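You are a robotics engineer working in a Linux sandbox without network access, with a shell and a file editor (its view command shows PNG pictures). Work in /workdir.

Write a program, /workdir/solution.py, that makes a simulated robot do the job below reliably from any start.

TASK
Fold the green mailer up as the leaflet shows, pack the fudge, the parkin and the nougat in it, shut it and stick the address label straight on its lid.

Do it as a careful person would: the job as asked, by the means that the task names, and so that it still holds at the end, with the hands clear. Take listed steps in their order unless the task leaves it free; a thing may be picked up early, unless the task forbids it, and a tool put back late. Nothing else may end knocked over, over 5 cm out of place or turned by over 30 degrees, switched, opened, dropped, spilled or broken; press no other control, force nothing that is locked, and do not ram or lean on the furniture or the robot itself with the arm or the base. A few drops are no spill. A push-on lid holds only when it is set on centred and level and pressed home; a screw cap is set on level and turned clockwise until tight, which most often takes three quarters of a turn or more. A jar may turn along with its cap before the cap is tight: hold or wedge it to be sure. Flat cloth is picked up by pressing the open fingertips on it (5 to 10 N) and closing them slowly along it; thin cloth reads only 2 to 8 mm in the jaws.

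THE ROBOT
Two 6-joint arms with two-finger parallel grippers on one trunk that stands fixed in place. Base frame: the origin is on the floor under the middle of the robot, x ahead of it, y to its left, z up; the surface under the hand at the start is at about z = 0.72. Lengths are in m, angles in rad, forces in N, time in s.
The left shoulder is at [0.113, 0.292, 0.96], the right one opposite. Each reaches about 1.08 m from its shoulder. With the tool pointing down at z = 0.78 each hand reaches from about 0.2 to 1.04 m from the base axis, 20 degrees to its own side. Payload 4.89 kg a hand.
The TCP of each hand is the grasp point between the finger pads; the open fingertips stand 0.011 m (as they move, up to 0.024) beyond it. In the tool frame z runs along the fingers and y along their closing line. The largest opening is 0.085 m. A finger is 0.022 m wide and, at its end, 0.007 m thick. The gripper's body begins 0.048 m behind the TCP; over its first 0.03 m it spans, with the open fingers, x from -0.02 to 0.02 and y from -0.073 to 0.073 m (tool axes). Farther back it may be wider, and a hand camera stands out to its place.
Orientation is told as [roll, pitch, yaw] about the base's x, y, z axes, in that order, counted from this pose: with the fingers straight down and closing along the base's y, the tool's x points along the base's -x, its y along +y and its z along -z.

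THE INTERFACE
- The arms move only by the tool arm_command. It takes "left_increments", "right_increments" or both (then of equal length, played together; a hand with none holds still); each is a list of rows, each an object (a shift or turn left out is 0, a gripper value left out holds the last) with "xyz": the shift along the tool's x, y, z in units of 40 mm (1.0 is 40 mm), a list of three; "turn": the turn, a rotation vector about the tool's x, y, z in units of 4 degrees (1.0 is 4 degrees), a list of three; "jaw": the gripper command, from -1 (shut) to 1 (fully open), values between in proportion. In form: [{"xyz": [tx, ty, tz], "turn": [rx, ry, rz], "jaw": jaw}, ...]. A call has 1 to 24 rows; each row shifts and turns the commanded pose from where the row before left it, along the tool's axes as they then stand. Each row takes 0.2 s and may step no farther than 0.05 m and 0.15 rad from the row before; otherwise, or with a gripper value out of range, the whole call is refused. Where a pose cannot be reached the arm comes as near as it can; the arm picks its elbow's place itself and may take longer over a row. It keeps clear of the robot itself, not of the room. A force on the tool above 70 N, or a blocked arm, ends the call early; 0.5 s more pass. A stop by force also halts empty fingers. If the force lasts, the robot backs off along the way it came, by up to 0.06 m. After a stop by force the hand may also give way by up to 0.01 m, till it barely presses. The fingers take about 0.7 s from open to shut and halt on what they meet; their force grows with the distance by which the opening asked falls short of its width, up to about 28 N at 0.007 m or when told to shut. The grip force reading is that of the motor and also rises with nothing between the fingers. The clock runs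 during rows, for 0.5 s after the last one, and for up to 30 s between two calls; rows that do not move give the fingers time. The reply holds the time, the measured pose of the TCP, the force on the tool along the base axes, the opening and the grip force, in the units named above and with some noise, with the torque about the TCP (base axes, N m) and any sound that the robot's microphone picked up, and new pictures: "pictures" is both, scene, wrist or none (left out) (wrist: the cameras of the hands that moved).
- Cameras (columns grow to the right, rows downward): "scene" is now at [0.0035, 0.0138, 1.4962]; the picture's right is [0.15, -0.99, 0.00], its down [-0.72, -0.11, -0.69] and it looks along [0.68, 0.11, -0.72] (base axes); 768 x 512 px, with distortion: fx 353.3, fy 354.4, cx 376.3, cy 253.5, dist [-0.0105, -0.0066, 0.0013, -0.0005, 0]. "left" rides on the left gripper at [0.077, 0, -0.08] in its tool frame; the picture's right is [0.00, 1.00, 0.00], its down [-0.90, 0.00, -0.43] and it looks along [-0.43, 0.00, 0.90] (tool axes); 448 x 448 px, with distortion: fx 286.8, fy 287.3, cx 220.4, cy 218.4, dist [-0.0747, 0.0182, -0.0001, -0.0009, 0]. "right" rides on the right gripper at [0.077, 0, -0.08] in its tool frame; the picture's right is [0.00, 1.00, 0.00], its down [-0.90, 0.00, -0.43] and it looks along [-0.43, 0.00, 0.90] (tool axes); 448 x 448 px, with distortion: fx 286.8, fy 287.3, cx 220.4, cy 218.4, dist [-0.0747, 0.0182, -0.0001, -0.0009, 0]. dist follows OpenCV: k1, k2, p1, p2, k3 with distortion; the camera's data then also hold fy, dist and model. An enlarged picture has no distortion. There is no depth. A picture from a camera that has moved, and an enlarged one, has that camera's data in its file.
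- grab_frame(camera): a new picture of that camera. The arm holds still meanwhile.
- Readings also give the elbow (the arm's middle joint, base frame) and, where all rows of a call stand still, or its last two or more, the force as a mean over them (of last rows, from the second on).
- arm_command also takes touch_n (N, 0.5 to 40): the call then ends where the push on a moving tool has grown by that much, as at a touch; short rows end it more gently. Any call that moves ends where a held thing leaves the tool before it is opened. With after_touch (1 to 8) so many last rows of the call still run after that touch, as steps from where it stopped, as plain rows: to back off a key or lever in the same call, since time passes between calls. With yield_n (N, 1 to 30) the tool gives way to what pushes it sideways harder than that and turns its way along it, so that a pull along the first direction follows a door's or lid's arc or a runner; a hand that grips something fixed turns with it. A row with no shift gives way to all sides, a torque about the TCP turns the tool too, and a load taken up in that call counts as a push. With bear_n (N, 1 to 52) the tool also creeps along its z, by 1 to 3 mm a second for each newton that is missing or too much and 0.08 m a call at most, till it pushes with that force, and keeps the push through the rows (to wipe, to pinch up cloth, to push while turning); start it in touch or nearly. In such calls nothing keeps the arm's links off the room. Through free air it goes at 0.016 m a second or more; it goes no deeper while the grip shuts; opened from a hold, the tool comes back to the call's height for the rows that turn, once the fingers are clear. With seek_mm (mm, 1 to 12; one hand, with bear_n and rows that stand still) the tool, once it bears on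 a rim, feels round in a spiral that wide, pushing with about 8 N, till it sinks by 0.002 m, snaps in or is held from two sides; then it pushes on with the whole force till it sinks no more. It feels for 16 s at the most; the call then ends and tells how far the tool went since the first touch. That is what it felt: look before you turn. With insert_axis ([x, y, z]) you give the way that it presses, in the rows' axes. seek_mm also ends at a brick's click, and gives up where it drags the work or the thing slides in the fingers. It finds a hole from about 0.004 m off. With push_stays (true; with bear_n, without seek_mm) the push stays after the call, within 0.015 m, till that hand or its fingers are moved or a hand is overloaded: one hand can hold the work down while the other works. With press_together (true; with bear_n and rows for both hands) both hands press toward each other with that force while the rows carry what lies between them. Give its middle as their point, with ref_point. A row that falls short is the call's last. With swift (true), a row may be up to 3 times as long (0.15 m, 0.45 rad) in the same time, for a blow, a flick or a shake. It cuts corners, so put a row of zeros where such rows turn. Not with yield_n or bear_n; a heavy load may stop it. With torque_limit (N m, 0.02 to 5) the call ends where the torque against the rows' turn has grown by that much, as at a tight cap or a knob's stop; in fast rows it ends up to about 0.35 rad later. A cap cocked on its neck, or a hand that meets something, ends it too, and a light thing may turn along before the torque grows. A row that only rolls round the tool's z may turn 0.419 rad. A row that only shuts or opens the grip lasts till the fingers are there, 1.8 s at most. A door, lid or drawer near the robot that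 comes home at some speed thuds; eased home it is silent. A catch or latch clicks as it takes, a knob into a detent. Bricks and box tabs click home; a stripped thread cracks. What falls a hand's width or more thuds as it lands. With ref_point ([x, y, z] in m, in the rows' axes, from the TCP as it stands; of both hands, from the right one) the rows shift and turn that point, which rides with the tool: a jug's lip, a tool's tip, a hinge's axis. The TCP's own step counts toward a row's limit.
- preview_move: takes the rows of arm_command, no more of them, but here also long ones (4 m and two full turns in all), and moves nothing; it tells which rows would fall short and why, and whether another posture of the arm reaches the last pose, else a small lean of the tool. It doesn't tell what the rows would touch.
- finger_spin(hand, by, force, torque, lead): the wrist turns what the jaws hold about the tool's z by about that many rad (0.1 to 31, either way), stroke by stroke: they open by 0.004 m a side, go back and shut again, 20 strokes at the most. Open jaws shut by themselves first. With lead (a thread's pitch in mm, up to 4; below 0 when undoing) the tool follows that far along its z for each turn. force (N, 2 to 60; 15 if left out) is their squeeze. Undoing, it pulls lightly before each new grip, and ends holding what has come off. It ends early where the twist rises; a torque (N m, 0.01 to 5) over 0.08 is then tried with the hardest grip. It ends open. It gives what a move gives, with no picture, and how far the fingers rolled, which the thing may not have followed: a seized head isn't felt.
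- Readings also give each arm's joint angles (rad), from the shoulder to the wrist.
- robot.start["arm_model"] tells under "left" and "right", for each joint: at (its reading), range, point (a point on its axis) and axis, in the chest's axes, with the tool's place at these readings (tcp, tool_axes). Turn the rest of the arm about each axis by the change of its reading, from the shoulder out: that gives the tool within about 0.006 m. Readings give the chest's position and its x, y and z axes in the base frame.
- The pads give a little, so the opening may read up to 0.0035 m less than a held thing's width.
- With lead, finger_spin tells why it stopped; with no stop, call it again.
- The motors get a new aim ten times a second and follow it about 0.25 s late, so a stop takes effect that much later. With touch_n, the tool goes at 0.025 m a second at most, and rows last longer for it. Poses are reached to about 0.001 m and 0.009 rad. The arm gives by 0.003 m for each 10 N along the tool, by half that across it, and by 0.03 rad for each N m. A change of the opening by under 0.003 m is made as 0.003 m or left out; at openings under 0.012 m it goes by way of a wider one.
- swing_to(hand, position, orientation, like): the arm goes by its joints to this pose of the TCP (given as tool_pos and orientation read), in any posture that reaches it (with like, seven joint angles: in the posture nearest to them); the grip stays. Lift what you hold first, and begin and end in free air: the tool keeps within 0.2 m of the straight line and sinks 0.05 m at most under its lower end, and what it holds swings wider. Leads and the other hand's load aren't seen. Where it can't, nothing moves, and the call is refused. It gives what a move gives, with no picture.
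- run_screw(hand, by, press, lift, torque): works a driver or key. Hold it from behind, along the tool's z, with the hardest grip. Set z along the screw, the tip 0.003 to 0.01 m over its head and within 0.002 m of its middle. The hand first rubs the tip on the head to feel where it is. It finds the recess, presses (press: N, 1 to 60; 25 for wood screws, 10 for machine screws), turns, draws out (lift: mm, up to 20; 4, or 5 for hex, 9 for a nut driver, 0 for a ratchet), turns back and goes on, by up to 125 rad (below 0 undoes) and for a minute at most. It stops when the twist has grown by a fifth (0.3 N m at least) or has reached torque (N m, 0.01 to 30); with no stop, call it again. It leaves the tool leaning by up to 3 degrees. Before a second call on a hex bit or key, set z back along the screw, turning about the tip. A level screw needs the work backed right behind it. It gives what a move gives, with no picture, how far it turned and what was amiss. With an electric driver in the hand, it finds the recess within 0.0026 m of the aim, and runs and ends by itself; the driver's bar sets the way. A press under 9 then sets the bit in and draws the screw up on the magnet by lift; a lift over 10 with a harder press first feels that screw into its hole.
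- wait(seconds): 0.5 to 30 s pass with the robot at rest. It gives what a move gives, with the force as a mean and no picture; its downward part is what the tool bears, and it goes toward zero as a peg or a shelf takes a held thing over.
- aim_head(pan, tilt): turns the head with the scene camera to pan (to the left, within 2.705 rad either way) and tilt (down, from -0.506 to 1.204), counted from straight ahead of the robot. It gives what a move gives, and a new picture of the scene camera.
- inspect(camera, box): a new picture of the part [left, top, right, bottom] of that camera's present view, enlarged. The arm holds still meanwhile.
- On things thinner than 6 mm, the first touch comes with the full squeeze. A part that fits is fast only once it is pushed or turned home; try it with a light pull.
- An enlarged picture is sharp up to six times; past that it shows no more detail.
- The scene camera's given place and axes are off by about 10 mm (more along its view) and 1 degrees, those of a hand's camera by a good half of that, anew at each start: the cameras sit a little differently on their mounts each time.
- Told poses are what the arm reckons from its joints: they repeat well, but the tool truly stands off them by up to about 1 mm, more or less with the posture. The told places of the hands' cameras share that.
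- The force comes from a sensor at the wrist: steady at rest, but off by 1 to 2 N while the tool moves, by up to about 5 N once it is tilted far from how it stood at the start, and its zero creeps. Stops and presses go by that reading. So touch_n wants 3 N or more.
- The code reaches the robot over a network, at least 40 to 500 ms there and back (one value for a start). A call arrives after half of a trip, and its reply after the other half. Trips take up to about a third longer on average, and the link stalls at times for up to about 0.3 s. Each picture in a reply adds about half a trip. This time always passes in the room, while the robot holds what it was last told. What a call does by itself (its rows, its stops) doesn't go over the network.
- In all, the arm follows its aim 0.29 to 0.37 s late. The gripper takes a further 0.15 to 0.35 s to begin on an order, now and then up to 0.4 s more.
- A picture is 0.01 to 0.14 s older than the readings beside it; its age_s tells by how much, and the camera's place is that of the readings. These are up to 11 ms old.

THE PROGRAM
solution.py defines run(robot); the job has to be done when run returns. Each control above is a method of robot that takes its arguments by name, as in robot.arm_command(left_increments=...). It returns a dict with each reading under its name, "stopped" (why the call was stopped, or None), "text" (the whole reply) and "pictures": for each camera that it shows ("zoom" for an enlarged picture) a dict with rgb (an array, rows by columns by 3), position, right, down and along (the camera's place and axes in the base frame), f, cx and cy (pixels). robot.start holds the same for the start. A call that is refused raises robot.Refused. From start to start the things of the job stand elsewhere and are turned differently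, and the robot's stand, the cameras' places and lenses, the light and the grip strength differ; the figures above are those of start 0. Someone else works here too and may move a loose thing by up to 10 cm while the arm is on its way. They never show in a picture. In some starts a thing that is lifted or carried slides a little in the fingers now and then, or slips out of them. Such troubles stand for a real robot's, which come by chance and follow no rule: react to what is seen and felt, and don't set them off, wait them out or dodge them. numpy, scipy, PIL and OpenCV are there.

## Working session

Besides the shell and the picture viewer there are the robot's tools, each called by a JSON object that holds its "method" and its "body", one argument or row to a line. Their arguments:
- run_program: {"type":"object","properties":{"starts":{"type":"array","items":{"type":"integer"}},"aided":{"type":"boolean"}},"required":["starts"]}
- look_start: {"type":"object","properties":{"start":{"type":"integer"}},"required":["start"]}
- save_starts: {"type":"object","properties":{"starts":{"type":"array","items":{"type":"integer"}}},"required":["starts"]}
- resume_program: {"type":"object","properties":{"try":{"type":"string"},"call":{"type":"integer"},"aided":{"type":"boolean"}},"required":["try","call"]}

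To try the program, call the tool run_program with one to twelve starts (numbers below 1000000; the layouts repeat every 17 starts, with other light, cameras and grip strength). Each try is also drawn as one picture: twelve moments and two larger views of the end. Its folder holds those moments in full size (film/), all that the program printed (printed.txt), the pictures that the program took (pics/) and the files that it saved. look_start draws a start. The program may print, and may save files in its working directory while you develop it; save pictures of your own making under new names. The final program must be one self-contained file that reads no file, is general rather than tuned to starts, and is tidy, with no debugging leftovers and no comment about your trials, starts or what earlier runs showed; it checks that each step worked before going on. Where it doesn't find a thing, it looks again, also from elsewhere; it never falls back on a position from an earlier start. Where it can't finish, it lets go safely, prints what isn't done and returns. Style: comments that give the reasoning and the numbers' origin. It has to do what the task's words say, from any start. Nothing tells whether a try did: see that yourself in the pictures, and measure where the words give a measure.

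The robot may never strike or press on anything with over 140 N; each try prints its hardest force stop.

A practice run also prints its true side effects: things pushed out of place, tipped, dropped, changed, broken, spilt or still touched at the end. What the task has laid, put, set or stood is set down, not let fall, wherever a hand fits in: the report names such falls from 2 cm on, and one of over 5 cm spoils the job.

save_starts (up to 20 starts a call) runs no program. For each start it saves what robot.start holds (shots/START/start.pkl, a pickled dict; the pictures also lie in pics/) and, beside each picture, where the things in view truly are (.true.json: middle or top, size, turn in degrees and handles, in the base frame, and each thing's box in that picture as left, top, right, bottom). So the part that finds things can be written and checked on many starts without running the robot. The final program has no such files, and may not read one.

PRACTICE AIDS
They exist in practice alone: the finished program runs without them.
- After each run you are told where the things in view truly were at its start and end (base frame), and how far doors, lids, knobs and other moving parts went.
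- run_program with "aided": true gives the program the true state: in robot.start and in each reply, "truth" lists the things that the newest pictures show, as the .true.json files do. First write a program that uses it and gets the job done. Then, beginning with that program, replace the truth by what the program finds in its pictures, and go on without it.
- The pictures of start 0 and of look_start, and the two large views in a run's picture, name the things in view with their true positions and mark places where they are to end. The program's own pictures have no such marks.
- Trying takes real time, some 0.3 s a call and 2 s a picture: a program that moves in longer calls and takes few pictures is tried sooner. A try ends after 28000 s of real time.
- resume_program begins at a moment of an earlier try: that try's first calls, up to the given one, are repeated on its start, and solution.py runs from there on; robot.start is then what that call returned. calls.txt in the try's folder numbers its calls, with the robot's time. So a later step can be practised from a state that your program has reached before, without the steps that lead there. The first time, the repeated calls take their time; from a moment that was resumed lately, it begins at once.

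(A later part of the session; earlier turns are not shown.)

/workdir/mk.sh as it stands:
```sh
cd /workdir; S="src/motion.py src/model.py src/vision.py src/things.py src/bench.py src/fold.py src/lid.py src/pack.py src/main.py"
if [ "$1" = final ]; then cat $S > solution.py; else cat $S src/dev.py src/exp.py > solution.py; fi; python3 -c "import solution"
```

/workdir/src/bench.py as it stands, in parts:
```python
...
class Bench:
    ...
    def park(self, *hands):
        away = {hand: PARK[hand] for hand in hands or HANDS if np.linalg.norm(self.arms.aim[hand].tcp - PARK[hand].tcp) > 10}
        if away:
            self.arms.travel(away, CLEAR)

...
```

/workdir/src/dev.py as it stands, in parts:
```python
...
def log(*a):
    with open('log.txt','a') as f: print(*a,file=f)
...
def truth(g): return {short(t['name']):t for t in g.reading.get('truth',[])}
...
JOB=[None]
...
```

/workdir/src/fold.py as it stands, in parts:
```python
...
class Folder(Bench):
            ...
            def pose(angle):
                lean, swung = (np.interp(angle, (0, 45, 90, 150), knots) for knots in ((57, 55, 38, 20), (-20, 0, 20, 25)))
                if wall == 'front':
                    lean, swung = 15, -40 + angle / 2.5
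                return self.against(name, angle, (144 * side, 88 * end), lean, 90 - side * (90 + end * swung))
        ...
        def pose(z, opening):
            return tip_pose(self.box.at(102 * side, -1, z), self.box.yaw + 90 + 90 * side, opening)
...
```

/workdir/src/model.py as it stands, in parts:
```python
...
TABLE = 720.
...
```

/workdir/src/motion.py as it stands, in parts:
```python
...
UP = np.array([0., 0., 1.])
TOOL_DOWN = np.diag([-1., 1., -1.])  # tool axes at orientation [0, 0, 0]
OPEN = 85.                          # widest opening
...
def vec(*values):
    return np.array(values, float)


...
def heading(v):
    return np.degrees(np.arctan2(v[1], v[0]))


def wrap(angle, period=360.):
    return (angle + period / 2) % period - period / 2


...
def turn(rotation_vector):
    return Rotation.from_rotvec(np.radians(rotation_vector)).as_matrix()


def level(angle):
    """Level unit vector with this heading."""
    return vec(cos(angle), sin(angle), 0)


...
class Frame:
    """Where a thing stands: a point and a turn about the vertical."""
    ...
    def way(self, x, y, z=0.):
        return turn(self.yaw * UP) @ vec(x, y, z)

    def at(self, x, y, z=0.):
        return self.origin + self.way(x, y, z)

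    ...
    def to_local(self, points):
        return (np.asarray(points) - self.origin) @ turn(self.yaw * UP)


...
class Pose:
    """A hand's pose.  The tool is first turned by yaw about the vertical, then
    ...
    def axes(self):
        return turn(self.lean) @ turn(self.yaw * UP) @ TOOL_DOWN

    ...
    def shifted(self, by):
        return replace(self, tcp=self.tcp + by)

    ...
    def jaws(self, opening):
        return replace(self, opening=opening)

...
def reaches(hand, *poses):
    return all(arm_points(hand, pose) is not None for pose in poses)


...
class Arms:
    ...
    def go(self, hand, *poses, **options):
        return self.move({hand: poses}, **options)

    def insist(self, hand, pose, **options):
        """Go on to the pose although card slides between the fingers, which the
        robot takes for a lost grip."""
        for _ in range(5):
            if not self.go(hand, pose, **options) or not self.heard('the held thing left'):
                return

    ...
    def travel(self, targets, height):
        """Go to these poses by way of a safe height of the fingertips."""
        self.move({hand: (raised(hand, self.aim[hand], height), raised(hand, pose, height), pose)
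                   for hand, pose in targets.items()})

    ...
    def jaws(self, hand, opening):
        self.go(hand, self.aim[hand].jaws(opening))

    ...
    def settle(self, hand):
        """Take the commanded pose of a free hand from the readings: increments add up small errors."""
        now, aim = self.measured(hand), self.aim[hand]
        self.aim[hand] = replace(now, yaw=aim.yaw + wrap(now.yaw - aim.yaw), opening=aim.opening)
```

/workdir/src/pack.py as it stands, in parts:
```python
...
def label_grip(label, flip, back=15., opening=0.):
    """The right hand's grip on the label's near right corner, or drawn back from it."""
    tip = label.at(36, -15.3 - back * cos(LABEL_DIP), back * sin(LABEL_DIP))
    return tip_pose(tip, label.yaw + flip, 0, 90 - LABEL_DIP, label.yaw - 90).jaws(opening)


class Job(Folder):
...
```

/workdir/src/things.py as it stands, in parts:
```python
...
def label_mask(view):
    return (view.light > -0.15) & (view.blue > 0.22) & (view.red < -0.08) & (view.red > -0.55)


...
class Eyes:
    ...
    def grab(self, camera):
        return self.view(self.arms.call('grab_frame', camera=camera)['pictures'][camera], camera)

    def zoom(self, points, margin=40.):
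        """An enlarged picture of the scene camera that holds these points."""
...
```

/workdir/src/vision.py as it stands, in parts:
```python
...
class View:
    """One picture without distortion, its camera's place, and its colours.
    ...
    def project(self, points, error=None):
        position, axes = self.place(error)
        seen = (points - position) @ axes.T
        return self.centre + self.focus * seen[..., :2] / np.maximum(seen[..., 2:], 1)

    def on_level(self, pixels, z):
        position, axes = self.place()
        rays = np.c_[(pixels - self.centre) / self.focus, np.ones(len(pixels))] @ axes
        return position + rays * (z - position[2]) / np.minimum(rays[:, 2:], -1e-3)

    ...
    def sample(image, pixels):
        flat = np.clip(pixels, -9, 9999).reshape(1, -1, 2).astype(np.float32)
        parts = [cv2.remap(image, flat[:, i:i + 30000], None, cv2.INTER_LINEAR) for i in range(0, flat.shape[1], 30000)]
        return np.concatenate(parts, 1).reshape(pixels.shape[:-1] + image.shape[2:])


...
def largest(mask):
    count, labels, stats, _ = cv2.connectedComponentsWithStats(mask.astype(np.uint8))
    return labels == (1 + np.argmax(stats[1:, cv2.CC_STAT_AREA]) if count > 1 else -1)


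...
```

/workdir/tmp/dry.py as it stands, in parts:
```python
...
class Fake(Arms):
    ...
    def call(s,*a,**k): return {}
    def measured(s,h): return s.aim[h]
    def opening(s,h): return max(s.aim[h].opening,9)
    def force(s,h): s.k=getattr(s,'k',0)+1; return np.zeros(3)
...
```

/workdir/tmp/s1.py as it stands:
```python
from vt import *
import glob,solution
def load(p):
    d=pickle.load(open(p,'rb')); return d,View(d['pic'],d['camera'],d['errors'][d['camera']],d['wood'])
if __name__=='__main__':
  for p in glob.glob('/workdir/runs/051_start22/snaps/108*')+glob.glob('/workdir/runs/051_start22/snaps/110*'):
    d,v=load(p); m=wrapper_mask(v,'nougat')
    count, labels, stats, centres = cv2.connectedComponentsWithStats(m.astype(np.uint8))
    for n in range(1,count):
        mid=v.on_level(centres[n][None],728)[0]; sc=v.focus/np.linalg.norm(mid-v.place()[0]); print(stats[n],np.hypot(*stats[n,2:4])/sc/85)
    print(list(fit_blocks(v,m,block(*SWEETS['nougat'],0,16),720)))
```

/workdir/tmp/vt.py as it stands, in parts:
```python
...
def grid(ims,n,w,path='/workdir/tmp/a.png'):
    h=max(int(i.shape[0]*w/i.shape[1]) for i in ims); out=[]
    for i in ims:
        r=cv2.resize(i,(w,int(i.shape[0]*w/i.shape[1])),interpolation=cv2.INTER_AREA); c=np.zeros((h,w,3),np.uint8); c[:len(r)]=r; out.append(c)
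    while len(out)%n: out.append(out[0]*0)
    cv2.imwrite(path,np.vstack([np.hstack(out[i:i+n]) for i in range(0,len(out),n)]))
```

```bash
cd /workdir; cat > src/exp.py <<'E'
LAST=99
def rotated(pose,point,vector):
    R=turn(vector); rot=R@pose.axes@TOOL_DOWN; back=rot[:,2]
    lean=np.degrees(np.arctan2(np.hypot(*back[:2]),back[2]))*level(heading(back)+90)
    yaw=pose.yaw+wrap(heading(turn(-lean)@rot[:,0])-pose.yaw)
    return Pose(point+R@(pose.tcp-point),yaw,lean,pose.opening)
def run(robot):
    job=JOB[0]=Job(robot); g=job.arms; g.n=0; g.known=truth(g)
    job.park(); job.eyes.grab('scene')
    t=g.known['address label']; label=Frame(vec(*t['centre'][:2],0.795)*1000,t['yaw']); job.box=label
    def show(tag):
        T=truth(g); a=T.get('address label'); f=T.get('label feeder'); B=turn(label.yaw*UP)
        log('@',tag,'tip',label.to_local(g.measured('right').tip).round(1),'F',((g.force('right')-F0)@B).round(1),'T',((np.array(g.reading['right_ft_torque'])-T0)@B).round(2),'o',round(g.opening('right'),1),
            a and (label.to_local(vec(*a['centre'])*1000).round(),a['tilt'],a['foot_top_z']),f and (label.to_local(vec(*f['centre'])*1000).round(),f['tilt']))
    flip=next(flip for flip in (180,0) if reaches('right',*[label_grip(label,flip,b).shifted(z*UP) for b in(15,55) for z in(0,80)]))
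    g.travel({'right':label_grip(label,flip,70,OPEN).shifted(70*UP)},TABLE+200); job.eyes.grab('right')
    g.go('right',label_grip(label,flip,55,50)); g.settle('right'); g.go('right',label_grip(label,flip,15,50)); g.call('wait',seconds=0.5)
    F0=g.force('right'); T0=np.array(g.reading['right_ft_torque'])
    g.jaws('right',0); grip=g.aim['right']; show('shut')
    for roll in (0,5,10,20,30):
        p=rotated(grip,label.at(16.7,0),label.way(0,-roll))
        if not reaches('right',p): log('@ no reach'); break
        g.insist('right',p,swing=2); show(f'roll {roll}')
        g.insist('right',p.shifted(2.5*UP),step=1); show('  probe')
        g.insist('right',p,step=1)
    job.eyes.zoom(label.origin[None],90)
    for z in (2,4,6,8,10,13,16):
        g.insist('right',p.shifted(z*UP),step=1); show(f'lift {z}')
E
sh mk.sh
```

```text
(no output)
```

{"method": "run_program", "body": {
  "starts": [29,23],
  "aided": true
}}

```text
start 29: the program ran to its end; ended at 45 s after 31 calls; force stops 0; side effects: tuck label is still touched; picture: runs/053_start29/film.png
truly, at the start (base frame, m): green mailer middle [0.62, -0.034, 0.721], turned 139.0 degrees; fudge middle [0.616, 0.228, 0.728], turned 98.0 degrees; green mailer inside top [0.618, -0.037, 0.723], turned 139.0 degrees; parkin middle [0.744, 0.27, 0.728], turned -150.0 degrees; nougat middle [0.824, 0.43, 0.728], turned 26.0 degrees; address label middle [0.697, -0.416, 0.795], turned -61.0 degrees; green mailer left lid wing middle [0.581, -0.264, 0.721], turned to 0.0 degrees (shut 90.0, open 0.0); green mailer left back ear middle [0.653, -0.194, 0.721], turned to 0.0 degrees (shut 90.0, open 0.0); green mailer lid middle [0.49, -0.186, 0.721], turned to -0.0 degrees (shut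 90.0, open 0.0); green mailer back wall middle [0.555, -0.111, 0.721], turned to -0.0 degrees (shut 90.0, open 0.0); green mailer tuck flap middle [0.428, -0.258, 0.721], turned to -0.0 degrees (shut 90.0, open 0.0); label feeder middle [0.729, -0.398, 0.757], turned -61.0 degrees; green mailer left outer wall middle [0.726, -0.126, 0.721], turned to 0.0 degrees (shut 90.0, open 0.0); green mailer left wall top middle [0.757, -0.152, 0.721], turned to 0.0 degrees (shut 90.0, open 0.0); green mailer right front ear middle [0.587, 0.125, 0.721], turned to -0.0 degrees (shut 90.0, open 0.0); green mailer left inner wall middle [0.786, -0.177, 0.721], turned to 0.0 degrees (shut 90.0, open 0.0)
truly, at the end (base frame, m): green mailer middle [0.62, -0.034, 0.721], turned 139.0 degrees; fudge middle [0.616, 0.228, 0.728], turned 98.0 degrees; green mailer inside top [0.618, -0.037, 0.723], turned 139.0 degrees; parkin middle [0.744, 0.27, 0.728], turned -150.0 degrees; nougat middle [0.824, 0.43, 0.728], turned 26.0 degrees; address label middle [0.697, -0.411, 0.818], turned -63.0 degrees; label feeder middle [0.729, -0.398, 0.757], turned -61.0 degrees; green mailer left lid wing middle [0.581, -0.264, 0.721], turned to 0.0 degrees (shut 90.0, open 0.0); green mailer left back ear middle [0.653, -0.194, 0.721], turned to 0.0 degrees (shut 90.0, open 0.0); green mailer left inner wall middle [0.786, -0.177, 0.721], turned to 0.0 degrees (shut 90.0, open 0.0); green mailer tuck flap middle [0.428, -0.258, 0.721], turned to -0.0 degrees (shut 90.0, open 0.0); green mailer left wall top middle [0.757, -0.152, 0.721], turned to 0.0 degrees (shut 90.0, open 0.0); green mailer lid middle [0.49, -0.186, 0.721], turned to -0.0 degrees (shut 90.0, open 0.0); green mailer left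 outer wall middle [0.726, -0.126, 0.721], turned to 0.0 degrees (shut 90.0, open 0.0); green mailer back wall middle [0.555, -0.111, 0.721], turned to -0.0 degrees (shut 90.0, open 0.0); green mailer left front ear middle [0.783, -0.043, 0.721], turned to -0.0 degrees (shut 90.0, open 0.0)
truly, parts that move: green mailer left lid wing turns from 90 (shut) to 0 (open) degrees: 0 at the start, 0 to 0 on the way, 0 at the end; green mailer left back ear turns from 90 (shut) to 0 (open) degrees: 0 at the start, 0 to 0 on the way, 0 at the end; green mailer lid turns from 90 (shut) to 0 (open) degrees: -0 at the start, -0 to -0 on the way, -0 at the end; green mailer back wall turns from 90 (shut) to 0 (open) degrees: -0 at the start, -0 to -0 on the way, -0 at the end; green mailer tuck flap turns from 90 (shut) to 0 (open) degrees: -0 at the start, -0 to -0 on the way, -0 at the end; green mailer left outer wall turns from 90 (shut) to 0 (open) degrees: 0 at the start, 0 to 0 on the way, 0 at the end; green mailer left wall top turns from 90 (shut) to 0 (open) degrees: 0 at the start, 0 to 0 on the way, 0 at the end; green mailer right front ear turns from 90 (shut) to 0 (open) degrees: -0 at the start, -0 to -0 on the way, -0 at the end

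start 23: the program ran to its end; ended at 55 s after 31 calls; force stops 0; side effects: tuck label is still touched; picture: runs/053_start23/film.png
truly, at the start (base frame, m): green mailer middle [0.613, 0.027, 0.721], turned 59.0 degrees; fudge middle [0.707, 0.342, 0.728], turned 169.0 degrees; green mailer inside top [0.609, 0.029, 0.723], turned 59.0 degrees; parkin middle [0.7, 0.5, 0.728], turned -179.0 degrees; nougat middle [0.849, 0.387, 0.728], turned 131.0 degrees; address label middle [0.631, -0.26, 0.795], turned -119.0 degrees; green mailer left front ear middle [0.632, -0.134, 0.721], turned to -0.0 degrees (shut 90.0, open 0.0); green mailer front wall middle [0.699, -0.024, 0.721], turned to 0.0 degrees (shut 90.0, open 0.0); green mailer left outer wall middle [0.541, -0.093, 0.721], turned to 0.0 degrees (shut 90.0, open 0.0); green mailer left wall top middle [0.52, -0.127, 0.721], turned to 0.0 degrees (shut 90.0, open 0.0); label feeder middle [0.664, -0.277, 0.757], turned -119.0 degrees; green mailer left inner wall middle [0.5, -0.161, 0.721], turned to 0.0 degrees (shut 90.0, open 0.0); green mailer left back ear middle [0.461, -0.033, 0.721], turned to 0.0 degrees (shut 90.0, open 0.0); green mailer back wall middle [0.526, 0.079, 0.721], turned to -0.0 degrees (shut 90.0, open 0.0); green mailer right lid wing middle [0.502, 0.232, 0.721], turned to 0.0 degrees (shut 90.0, open 0.0); green mailer right front ear middle [0.764, 0.087, 0.721], turned to -0.0 degrees (shut 90.0, open 0.0)
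truly, at the end (base frame, m): green mailer middle [0.613, 0.027, 0.721], turned 59.0 degrees; fudge middle [0.707, 0.342, 0.728], turned 169.0 degrees; green mailer inside top [0.609, 0.029, 0.723], turned 59.0 degrees; parkin middle [0.7, 0.5, 0.728], turned -179.0 degrees; nougat middle [0.849, 0.387, 0.728], turned 131.0 degrees; address label middle [0.635, -0.259, 0.819], turned -120.0 degrees; label feeder middle [0.664, -0.277, 0.757], turned -119.0 degrees; green mailer left inner wall middle [0.5, -0.161, 0.721], turned to 0.0 degrees (shut 90.0, open 0.0); green mailer left front ear middle [0.632, -0.134, 0.721], turned to -0.0 degrees (shut 90.0, open 0.0); green mailer left wall top middle [0.52, -0.127, 0.721], turned to 0.0 degrees (shut 90.0, open 0.0); green mailer left outer wall middle [0.541, -0.093, 0.721], turned to 0.0 degrees (shut 90.0, open 0.0); green mailer left back ear middle [0.461, -0.033, 0.721], turned to 0.0 degrees (shut 90.0, open 0.0); green mailer front wall middle [0.699, -0.024, 0.721], turned to 0.0 degrees (shut 90.0, open 0.0); green mailer back wall middle [0.526, 0.079, 0.721], turned to -0.0 degrees (shut 90.0, open 0.0); green mailer left lid wing middle [0.38, 0.027, 0.721], turned to 0.0 degrees (shut 90.0, open 0.0); green mailer right front ear middle [0.764, 0.087, 0.721], turned to -0.0 degrees (shut 90.0, open 0.0)
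truly, parts that move: green mailer left front ear turns from 90 (shut) to 0 (open) degrees: -0 at the start, -0 to -0 on the way, -0 at the end; green mailer front wall turns from 90 (shut) to 0 (open) degrees: 0 at the start, 0 to 0 on the way, 0 at the end; green mailer left outer wall turns from 90 (shut) to 0 (open) degrees: 0 at the start, 0 to 0 on the way, 0 at the end; green mailer left wall top turns from 90 (shut) to 0 (open) degrees: 0 at the start, 0 to 0 on the way, 0 at the end; green mailer left inner wall turns from 90 (shut) to 0 (open) degrees: 0 at the start, 0 to 0 on the way, 0 at the end; green mailer left back ear turns from 90 (shut) to 0 (open) degrees: 0 at the start, 0 to 0 on the way, 0 at the end; green mailer back wall turns from 90 (shut) to 0 (open) degrees: -0 at the start, -0 to -0 on the way, -0 at the end; green mailer right lid wing turns from 90 (shut) to 0 (open) degrees: 0 at the start, 0 to 0 on the way, 0 at the end
```

```bash
cd /workdir; for d in runs/053_*; do echo $d; grep '^@' $d/log.txt | sed 's/array//g; s/\. / /g; s/  */ /g' | cut -c1-190; done
```

```text
runs/053_start23
@ shut tip [ 36.3 -28 8.1] F [0.2 1.3 0.7] T [0.01 0.02 0 ] o 0.4 (([-1., 2., 8.]), 0, [0.794, 0.812]) (([ -1., 37., -38.]), 0)
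@ roll 0 tip [ 36.3 -28 8.1] F [-0 1.3 1.1] T [ 0 0.01 -0.01] o 0.4 (([-1., 2., 8.]), 0, [0.794, 0.812]) (([ -1., 37., -38.]), 0)
@ probe tip [ 36.2 -27.6 8.6] F [ 0.4 0.6 -6.4] T [-0.18 -0.1 0.12] o 0.4 (([-1., 2., 8.]), 0, [0.794, 0.813]) (([ -1., 37., -38.]), 0)
@ roll 5 tip [ 35.4 -28 9.7] F [ 1 0.5 -0.1] T [-0.03 0.04 0.07] o 0.4 (([-2., 1., 9.]), 0, [0.794, 0.815]) (([ -1., 37., -38.]), 0)
@ probe tip [ 35.5 -28 11.9] F [ 0.1 0.5 -0.3] T [0.01 0.02 0.02] o 0.4 (([-2., 1., 10.]), 4, [0.794, 0.817]) (([ -1., 37., -38.]), 0)
@ roll 10 tip [ 34.4 -28.1 11.5] F [0 0.9 0.2] T [-0.03 0.02 -0.02] o 0.4 (([-2., 2., 11.]), 0, [0.794, 0.817]) (([ -1., 37., -38.]), 0)
@ probe tip [ 34.6 -28.1 13.5] F [-0.4 0.6 -0.3] T [0.01 0.02 0 ] o 0.4 (([-2., 2., 12.]), 4, [0.794, 0.82]) (([ -1., 37., -38.]), 0)
@ roll 20 tip [ 32.5 -28.1 14.2] F [-0.8 -0.2 0.4] T [ 0.12 0.03 -0.06] o 0.4 (([-3., 3., 13.]), 0, [0.795, 0.822]) (([ -1., 37., -38.]), 0)
@ probe tip [ 32.5 -28.1 17.1] F [-0.8 -0.1 0.3] T [ 0 0.01 -0.05] o 0.4 (([-3., 3., 15.]), 5, [0.795, 0.825]) (([ -1., 37., -38.]), 0)
@ roll 30 tip [ 29.6 -28.2 16.7] F [-0.6 0.5 1.2] T [-0.03 0.05 -0.04] o 0.4 (([-4., 3., 16.]), 0, [0.795, 0.826]) (([ -1., 37., -38.]), 0)
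@ probe tip [ 29.8 -28.2 19.2] F [-0.1 0.6 0 ] T [-0.02 0.06 -0.03] o 0.4 (([-4., 3., 17.]), 4, [0.795, 0.829]) (([ -1., 37., -38.]), 0)
@ lift 2 tip [ 29.6 -28.4 19 ] F [-0.7 0.7 0.4] T [-0.07 0.03 -0.12] o 0.4 (([-4., 3., 17.]), 4, [0.795, 0.828]) (([ -1., 37., -38.]), 0)
@ lift 4 tip [ 29.6 -28.3 20.5] F [-1.5 1 0.8] T [-0.1 0.04 -0.15] o 0.4 (([-4., 3., 17.]), 6, [0.795, 0.83]) (([ -1., 37., -38.]), 0)
@ lift 6 tip [ 29.5 -28.4 22.5] F [-1.6 0.7 0.1] T [-0.04 0.06 -0.09] o 0.4 (([-4., 3., 18.]), 10, [0.795, 0.832]) (([ -1., 37., -38.]), 0)
@ lift 8 tip [ 30 -29.3 24.6] F [-0.1 0.3 1.2] T [-0.15 0.05 -0.09] o 0.4 (([-4., 3., 20.]), 12, [0.795, 0.834]) (([ -1., 37., -38.]), 0)
@ lift 10 tip [ 29.5 -29.1 26.8] F [-2.1 1 0.1] T [-0.05 0.07 -0.08] o 0.4 (([-4., 3., 21.]), 15, [0.795, 0.836]) (([ -1., 37., -38.]), 0)
@ lift 13 tip [ 30.1 -28.7 29.7] F [-0.3 0.4 1 ] T [-0.13 0.07 -0.07] o 0.4 (([-3., 3., 22.]), 15, [0.795, 0.839]) (([ -1., 37., -38.]), 0)
@ lift 16 tip [ 29.4 -29.3 32.7] F [-0.6 0.3 0.3] T [-0.04 0.03 -0.1 ] o 0.4 (([-3., 3., 24.]), 17, [0.795, 0.842]) (([ -1., 37., -38.]), 0)
runs/053_start29
@ shut tip [ 36.1 -27.9 8.4] F [0.2 1.8 1.7] T [0.11 0.03 0 ] o 0.5 (([-1., 0., 8.]), 0, [0.794, 0.812]) (([ -0., 37., -38.]), 0)
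@ roll 0 tip [ 36.1 -27.9 8.3] F [0.1 2.2 2.3] T [ 0.06 0.03 -0.02] o 0.5 (([-1., 0., 8.]), 0, [0.794, 0.812]) (([ -0., 37., -38.]), 0)
@ probe tip [ 36.1 -27.7 8.7] F [ 0.1 0.3 -5.4] T [-0.17 -0.08 0.04] o 0.5 (([-2., 1., 8.]), 0, [0.794, 0.813]) (([ -0., 37., -38.]), 0)
@ roll 5 tip [ 35.4 -27.7 10.1] F [-1 1.1 0.5] T [-0.01 0.04 0.03] o 0.5 (([-2., 1., 9.]), 0, [0.794, 0.815]) (([ -0., 37., -38.]), 0)
@ probe tip [ 35.2 -27.7 12.6] F [-0.3 0.4 -0.7] T [ 0.07 -0 0.01] o 0.5 (([-2., 1., 11.]), 4, [0.794, 0.817]) (([ -0., 37., -38.]), 0)
@ roll 10 tip [ 34.5 -27.6 11.6] F [-0.8 0.6 0 ] T [0.01 0.02 0.01] o 0.5 (([-3., 1., 11.]), 0, [0.795, 0.817]) (([ -0., 37., -38.]), 0)
@ probe tip [ 34.4 -27.9 13.9] F [-0.6 0.7 -0.4] T [-0.03 0.01 0.02] o 0.5 (([-3., 1., 12.]), 4, [0.795, 0.82]) (([ -0., 37., -38.]), 0)
@ roll 20 tip [ 32.4 -27.7 14.6] F [-0.6 0.8 0.1] T [0.05 0.02 0.01] o 0.5 (([-5., 2., 13.]), 0, [0.795, 0.822]) (([ -0., 37., -38.]), 0)
@ probe tip [ 32.1 -27.4 16.8] F [ 0.1 0.8 -0.4] T [-0.01 0.05 0.07] o 0.5 (([-5., 2., 15.]), 4, [0.795, 0.824]) (([ -0., 37., -38.]), 0)
@ roll 30 tip [ 29.6 -27.7 17.1] F [-1 1.1 1.2] T [-0.03 0.06 0.11] o 0.5 (([-7., 3., 15.]), 0, [0.795, 0.826]) (([ -0., 37., -38.]), 0)
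@ probe tip [ 29.9 -27.5 19.2] F [-0.8 0.8 0 ] T [-0.05 -0.01 0.02] o 0.5 (([-7., 3., 16.]), 3, [0.795, 0.828]) (([ -0., 37., -38.]), 0)
@ lift 2 tip [ 29.4 -27.7 18.8] F [-0.4 0.9 -0.1] T [-0.05 0.01 0.01] o 0.5 (([-7., 3., 16.]), 2, [0.795, 0.828]) (([ -0., 37., -38.]), 0)
@ lift 4 tip [ 29.6 -27.5 20.8] F [-0.6 0.3 -0.2] T [-0.03 0.01 0.03] o 0.5 (([-7., 3., 17.]), 6, [0.795, 0.83]) (([ -0., 37., -38.]), 0)
@ lift 6 tip [ 31.3 -28.8 22.7] F [-0.8 0.7 -0.1] T [-0.08 -0.06 -0.06] o 0.5 (([-5., 2., 18.]), 9, [0.795, 0.832]) (([ -0., 37., -38.]), 0)
@ lift 8 tip [ 29.7 -28.2 25 ] F [-0.4 1 -0.2] T [-0.07 -0.04 -0.03] o 0.5 (([-6., 2., 19.]), 12, [0.795, 0.834]) (([ -0., 37., -38.]), 0)
@ lift 10 tip [ 29.3 -28 26.9] F [-2 1.2 -1 ] T [-0.01 0 0.03] o 0.5 (([-6., 2., 20.]), 15, [0.795, 0.836]) (([ -0., 37., -38.]), 0)
@ lift 13 tip [ 29.8 -28.3 29.9] F [-0.5 0.6 -0.5] T [-0.01 -0.03 0 ] o 0.5 (([-4., 2., 22.]), 15, [0.795, 0.839]) (([ -0., 37., -38.]), 0)
@ lift 16 tip [ 30 -28 32.4] F [-0.3 0.7 0.1] T [-0.09 -0 0 ] o 0.5 (([-4., 2., 23.]), 17, [0.795, 0.841]) (([ -0., 37., -38.]), 0)
```

```bash
cd /workdir; cat shots/*/*.true.json shots/*/pics/*.true.json 2>/dev/null | grep -o '"name": "[^"]*"' | sort | uniq -c | sort -rn | awk '{$1="";print}' | tr '\n' ';' | sed 's/"name": //g; s/green mailer/gm/g'; echo; ls pics tmp/*.png | head -40; ls runs | head -8; ls runs/002*/pics | head -20
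```

```text
 "parkin"; "nougat"; "gm"; "gm inside"; "fudge"; "address label"; "gm back wall"; "gm front wall"; "gm right front ear"; "gm left lid wing"; "gm lid"; "gm left back ear"; "gm right wall top"; "gm right back ear"; "gm left front ear"; "gm right outer wall"; "gm right lid wing"; "gm right inner wall"; "gm left wall top"; "gm left outer wall"; "gm left inner wall"; "label feeder"; "gm tuck flap";
tmp/a.png
tmp/b.png
tmp/m.png
tmp/m0.png
tmp/m1.png
tmp/m2.png
tmp/m3.png

pics:
002_start15
003_start0
004_start0
005_start0
006_start0
007_start0
008_start0
009_start0ls: cannot access 'runs/002*/pics': No such file or directory
```

```bash
cd /workdir; python3 - <<'E'
import glob,pickle,cv2,numpy as np
ims=[]
for s in (20,23,33):
    ps=sorted(glob.glob(f'runs/052_start{s}/snaps/*'))
    for p in ([q for q in ps if 'lay_label' in q][0],ps[-1]):
        d=pickle.load(open(p,'rb')); ims.append(cv2.resize(d['pic']['rgb'][:,:,::-1],(510,340),interpolation=cv2.INTER_AREA))
cv2.imwrite('tmp/a.png',np.vstack([np.hstack(ims[0::2]),np.hstack(ims[1::2])]))
E
```

```text
(no output)
```

View /workdir/tmp/a.png

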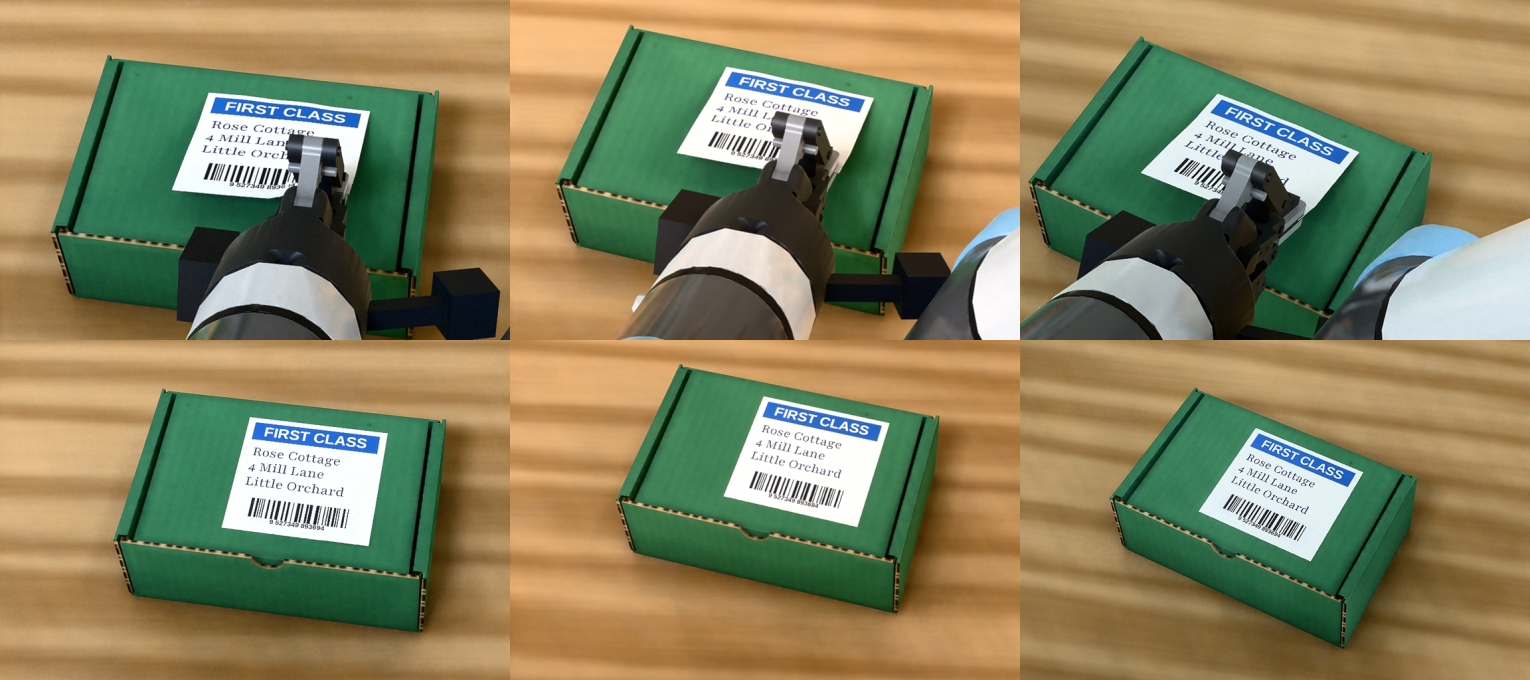

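```bash
cd /workdir; cat > src/exp.py <<'E'
LAST=99
def run(robot):
    job=JOB[0]=Job(robot); g=job.arms; g.n=0; g.known=truth(g)
    job.park(); g.call('aim_head',pan=0.3,tilt=0.6); v=job.eyes.grab('scene')
    pts=np.array([(x,y,TABLE) for x in range(800,1300,5) for y in range(-300,800,5)]); px=v.project(pts)
    w=(v.sample(label_mask(v).astype(np.float32),px)>0.5).reshape(100,220)
    w=largest(ndimage.binary_opening(ndimage.binary_closing(w,iterations=4),iterations=6))
    job.eyes.zoom(pts[w.ravel()],10)
E
sh mk.sh; sed -n '/^class Eyes/,$p' src/things.py
```

```text
class Eyes:
    """Takes pictures and keeps what is known of each camera."""

    def __init__(self, arms):
        self.arms = arms
        self.errors = {camera: np.zeros(6) for camera in ('scene', *HANDS)}
        self.woods = {}
        start = arms.reading['pictures']
        self.scene = self.view(start['scene'], 'scene')

    def view(self, picture, camera):
        view = View(picture, camera, self.errors[camera], self.woods.get(camera))
        self.woods[camera] = view.wood
        return view

    def grab(self, camera):
        return self.view(self.arms.call('grab_frame', camera=camera)['pictures'][camera], camera)

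    def zoom(self, points, margin=40.):
        """An enlarged picture of the scene camera that holds these points."""
        pixels = self.scene.project(np.vstack([points + margin * way for way in np.vstack([np.eye(3), -np.eye(3)])]))
        size = self.scene.size
        half = size * np.clip((np.ptp(pixels, axis=0) / size).max(), 0.17, 1) / 2
        middle = np.clip((pixels.min(0) + pixels.max(0)) / 2, half, size - half)
        box = [int(round(value)) for value in (*(middle - half), *(middle + half))]
        return self.view(self.arms.call('inspect', camera='scene', box=box)['pictures']['zoom'], 'scene')
```

{"method": "run_program", "body": {
  "starts": [1,7,9],
  "aided": true
}}

```text
start 1: the program ran to its end; ended at 6 s after 4 calls; force stops 0; side effects: none; picture: runs/054_start1/film.png
truly, at the start (base frame, m): green mailer middle [0.591, 0.23, 0.721], turned 142.0 degrees; fudge middle [0.977, 0.325, 0.728], turned -167.0 degrees; green mailer inside top [0.588, 0.226, 0.723], turned 142.0 degrees; parkin middle [0.944, 0.507, 0.728], turned 41.0 degrees; nougat middle [0.79, 0.374, 0.728], turned -149.0 degrees; address label middle [0.805, -0.281, 0.795], turned -122.0 degrees; green mailer left lid wing middle [0.562, -0.002, 0.721], turned to 0.0 degrees (shut 90.0, open 0.0); green mailer right inner wall middle [0.418, 0.364, 0.721], turned to 0.0 degrees (shut 90.0, open 0.0); green mailer right wall top middle [0.449, 0.34, 0.721], turned to 0.0 degrees (shut 90.0, open 0.0); green mailer left back ear middle [0.631, 0.072, 0.721], turned to 0.0 degrees (shut 90.0, open 0.0); green mailer right front ear middle [0.55, 0.387, 0.721], turned to -0.0 degrees (shut 90.0, open 0.0); green mailer right outer wall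 middle [0.48, 0.316, 0.721], turned to 0.0 degrees (shut 90.0, open 0.0); green mailer left inner wall middle [0.764, 0.095, 0.721], turned to 0.0 degrees (shut 90.0, open 0.0); green mailer left wall top middle [0.733, 0.119, 0.721], turned to 0.0 degrees (shut 90.0, open 0.0); green mailer right back ear middle [0.428, 0.23, 0.721], turned to 0.0 degrees (shut 90.0, open 0.0); green mailer lid middle [0.468, 0.072, 0.721], turned to 0.0 degrees (shut 90.0, open 0.0)
truly, at the end (base frame, m): green mailer middle [0.591, 0.23, 0.721], turned 142.0 degrees; fudge middle [0.977, 0.325, 0.728], turned -167.0 degrees; green mailer inside top [0.588, 0.226, 0.723], turned 142.0 degrees; parkin middle [0.944, 0.507, 0.728], turned 41.0 degrees; nougat middle [0.79, 0.374, 0.728], turned -149.0 degrees; address label middle [0.805, -0.281, 0.795], turned -122.0 degrees; green mailer right inner wall middle [0.418, 0.364, 0.721], turned to 0.0 degrees (shut 90.0, open 0.0); green mailer right wall top middle [0.449, 0.34, 0.721], turned to 0.0 degrees (shut 90.0, open 0.0); green mailer right front ear middle [0.55, 0.387, 0.721], turned to -0.0 degrees (shut 90.0, open 0.0); green mailer right outer wall middle [0.48, 0.316, 0.721], turned to 0.0 degrees (shut 90.0, open 0.0); green mailer right back ear middle [0.428, 0.23, 0.721], turned to 0.0 degrees (shut 90.0, open 0.0)
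truly, parts that move: green mailer left lid wing turns from 90 (shut) to 0 (open) degrees: 0 at the start, 0 to 0 on the way, 0 at the end; green mailer right inner wall turns from 90 (shut) to 0 (open) degrees: 0 at the start, 0 to 0 on the way, 0 at the end; green mailer right wall top turns from 90 (shut) to 0 (open) degrees: 0 at the start, 0 to 0 on the way, 0 at the end; green mailer left back ear turns from 90 (shut) to 0 (open) degrees: 0 at the start, 0 to 0 on the way, 0 at the end; green mailer right front ear turns from 90 (shut) to 0 (open) degrees: -0 at the start, -0 to -0 on the way, -0 at the end; green mailer right outer wall turns from 90 (shut) to 0 (open) degrees: 0 at the start, 0 to 0 on the way, 0 at the end; green mailer left inner wall turns from 90 (shut) to 0 (open) degrees: 0 at the start, 0 to 0 on the way, 0 at the end; green mailer left wall top turns from 90 (shut) to 0 (open) degrees: 0 at the start, 0 to 0 on the way, 0 at the end

start 7: the program ran to its end; ended at 5 s after 4 calls; force stops 0; side effects: none; picture: runs/054_start7/film.png
truly, at the start (base frame, m): green mailer middle [0.679, -0.105, 0.721], turned 64.0 degrees; fudge middle [0.812, 0.266, 0.728], turned 82.0 degrees; green mailer inside top [0.675, -0.103, 0.723], turned 64.0 degrees; parkin middle [0.91, 0.312, 0.728], turned -86.0 degrees; nougat middle [0.912, 0.149, 0.728], turned -83.0 degrees; address label middle [0.849, -0.454, 0.795], turned -97.0 degrees; green mailer left front ear middle [0.711, -0.264, 0.721], turned to -0.0 degrees (shut 90.0, open 0.0); green mailer left outer wall middle [0.617, -0.23, 0.721], turned to 0.0 degrees (shut 90.0, open 0.0); green mailer left wall top middle [0.599, -0.266, 0.721], turned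 to 0.0 degrees (shut 90.0, open 0.0); green mailer left inner wall middle [0.582, -0.301, 0.721], turned to 0.0 degrees (shut 90.0, open 0.0); green mailer front wall middle [0.769, -0.149, 0.721], turned to 0.0 degrees (shut 90.0, open 0.0); green mailer left back ear middle [0.533, -0.176, 0.721], turned to 0.0 degrees (shut 90.0, open 0.0); label feeder middle [0.886, -0.459, 0.757], turned -97.0 degrees; green mailer back wall middle [0.589, -0.06, 0.721], turned to -0.0 degrees (shut 90.0, open 0.0); green mailer right front ear middle [0.825, -0.033, 0.721], turned to -0.0 degrees (shut 90.0, open 0.0); green mailer left lid wing middle [0.447, -0.123, 0.721], turned to 0.0 degrees (shut 90.0, open 0.0)
truly, at the end (base frame, m): green mailer middle [0.679, -0.105, 0.721], turned 64.0 degrees; fudge middle [0.812, 0.266, 0.728], turned 82.0 degrees; green mailer inside top [0.675, -0.103, 0.723], turned 64.0 degrees; parkin middle [0.91, 0.312, 0.728], turned -86.0 degrees; nougat middle [0.912, 0.149, 0.728], turned -83.0 degrees; address label middle [0.849, -0.454, 0.795], turned -97.0 degrees; green mailer left inner wall middle [0.582, -0.301, 0.721], turned to 0.0 degrees (shut 90.0, open 0.0)
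truly, parts that move: green mailer left front ear turns from 90 (shut) to 0 (open) degrees: -0 at the start, -0 to -0 on the way, -0 at the end; green mailer left outer wall turns from 90 (shut) to 0 (open) degrees: 0 at the start, 0 to 0 on the way, 0 at the end; green mailer left wall top turns from 90 (shut) to 0 (open) degrees: 0 at the start, 0 to 0 on the way, 0 at the end; green mailer left inner wall turns from 90 (shut) to 0 (open) degrees: 0 at the start, 0 to 0 on the way, 0 at the end; green mailer front wall turns from 90 (shut) to 0 (open) degrees: 0 at the start, 0 to 0 on the way, 0 at the end; green mailer left back ear turns from 90 (shut) to 0 (open) degrees: 0 at the start, 0 to 0 on the way, 0 at the end; green mailer back wall turns from 90 (shut) to 0 (open) degrees: -0 at the start, -0 to -0 on the way, -0 at the end; green mailer right front ear turns from 90 (shut) to 0 (open) degrees: -0 at the start, -0 to -0 on the way, -0 at the end

start 9: the program ran to its end; ended at 6 s after 4 calls; force stops 0; side effects: none; picture: runs/054_start9/film.png
truly, at the start (base frame, m): green mailer middle [0.701, 0.139, 0.721], turned 161.0 degrees; fudge middle [0.681, 0.388, 0.728], turned 142.0 degrees; green mailer inside top [0.699, 0.135, 0.723], turned 161.0 degrees; parkin middle [0.721, 0.535, 0.728], turned 2.0 degrees; nougat middle [0.832, 0.443, 0.728], turned -60.0 degrees; address label middle [0.855, -0.322, 0.795], turned -119.0 degrees; green mailer right lid wing middle [0.522, -0.011, 0.721], turned to 0.0 degrees (shut 90.0, open 0.0); green mailer lid middle [0.635, -0.05, 0.721], turned to -0.0 degrees (shut 90.0, open 0.0); green mailer right front ear middle [0.611, 0.275, 0.721], turned to -0.0 degrees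 (shut 90.0, open 0.0); green mailer right back ear middle [0.546, 0.087, 0.721], turned to 0.0 degrees (shut 90.0, open 0.0); green mailer tuck flap middle [0.604, -0.14, 0.721], turned to -0.0 degrees (shut 90.0, open 0.0); green mailer back wall middle [0.668, 0.044, 0.721], turned to -0.0 degrees (shut 90.0, open 0.0); green mailer front wall middle [0.734, 0.234, 0.721], turned to 0.0 degrees (shut 90.0, open 0.0); green mailer left lid wing middle [0.748, -0.089, 0.721], turned to 0.0 degrees (shut 90.0, open 0.0); green mailer right outer wall middle [0.568, 0.185, 0.721], turned to 0.0 degrees (shut 90.0, open 0.0); green mailer right wall top middle [0.531, 0.198, 0.721], turned to 0.0 degrees (shut 90.0, open 0.0)
truly, at the end (base frame, m): green mailer middle [0.701, 0.139, 0.721], turned 161.0 degrees; fudge middle [0.681, 0.388, 0.728], turned 142.0 degrees; green mailer inside top [0.699, 0.135, 0.723], turned 161.0 degrees; parkin middle [0.721, 0.535, 0.728], turned 2.0 degrees; nougat middle [0.832, 0.443, 0.728], turned -60.0 degrees; address label middle [0.855, -0.322, 0.795], turned -119.0 degrees
truly, parts that move: green mailer right lid wing turns from 90 (shut) to 0 (open) degrees: 0 at the start, 0 to 0 on the way, 0 at the end; green mailer lid turns from 90 (shut) to 0 (open) degrees: -0 at the start, -0 to -0 on the way, -0 at the end; green mailer right front ear turns from 90 (shut) to 0 (open) degrees: -0 at the start, -0 to -0 on the way, -0 at the end; green mailer right back ear turns from 90 (shut) to 0 (open) degrees: 0 at the start, 0 to 0 on the way, 0 at the end; green mailer tuck flap turns from 90 (shut) to 0 (open) degrees: -0 at the start, -0 to -0 on the way, -0 at the end; green mailer back wall turns from 90 (shut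) to 0 (open) degrees: -0 at the start, -0 to -0 on the way, -0 at the end; green mailer front wall turns from 90 (shut) to 0 (open) degrees: 0 at the start, 0 to 0 on the way, 0 at the end; green mailer left lid wing turns from 90 (shut) to 0 (open) degrees: 0 at the start, 0 to 0 on the way, 0 at the end
```

```bash
cd /workdir; python3 - <<'E'
import glob,pickle,cv2,numpy as np
ims=[]
for d in sorted(glob.glob('runs/054_*')):
    d=pickle.load(open(sorted(glob.glob(d+'/snaps/*'))[-1],'rb')); ims.append(d['pic']['rgb'][:,:,::-1]); print(ims[-1].shape)
ims.append(ims[0]*0)
cv2.imwrite('tmp/a.png',np.vstack([np.hstack(ims[0:2]),np.hstack(ims[2:4])]))
E
```

```text
(512, 768, 3)
(512, 768, 3)
(512, 768, 3)
```

View /workdir/tmp/a.png

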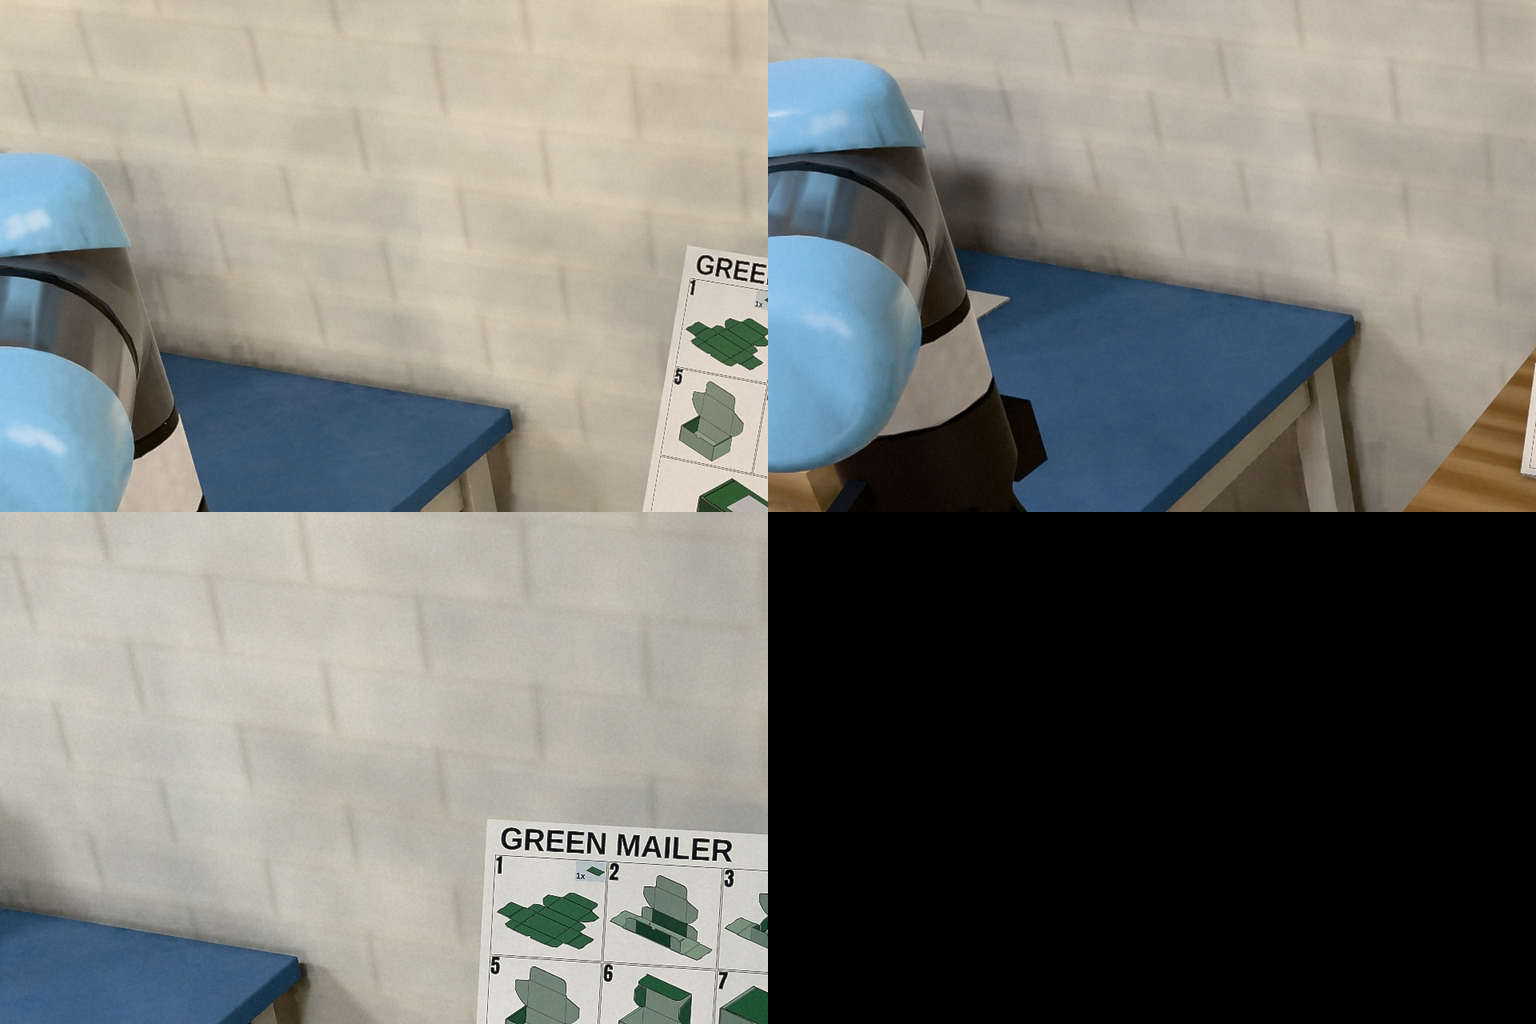

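```bash
cd /workdir/tmp; sh ../mk.sh final; cat > s5.py <<'E'
from s1 import *
ims=[]
pics=[pickle.load(open(sorted(glob.glob(d+'/snaps/*'))[0],'rb'))['pic'] for d in sorted(glob.glob('/workdir/runs/054_*'))]
pics+=[pickle.load(open(f'/workdir/shots/{s}/start.pkl','rb'))['pictures']['scene'] for s in range(17)]
for pic in pics:
    v=View(pic,'scene',np.zeros(6)); g=(v.green>0.5)&(v.light<0)
    n,lab,st,c=cv2.connectedComponentsWithStats(g.astype(np.uint8))
    best=None
    for k in range(1,n):
        x,y,w,h,a=st[k]
        if 150<a<1500 and w<70 and h<60 and v.on_level(c[k][None],720)[0][0]>850:
            ring=v.light[max(0,y-3):y+h+3,max(0,x-3):x+w+3]
            if (ring>0.1).mean()>0.25 and (best is None or w>best[2]): best=(x,y,w,h)
    if best:
        x,y,w,h=best; cx,cy=x+w//2,y+h//2
        im=np.pad(pic['rgb'],((50,50),(50,50),(0,0)))[cy+50-26:cy+50+26,cx+50-34:cx+50+34,::-1]
        ims.append(cv2.resize(im,None,fx=4,fy=4,interpolation=cv2.INTER_CUBIC))
print(len(ims)); grid(ims,5,272)
E
python3 s5.py
```

```text
20
```

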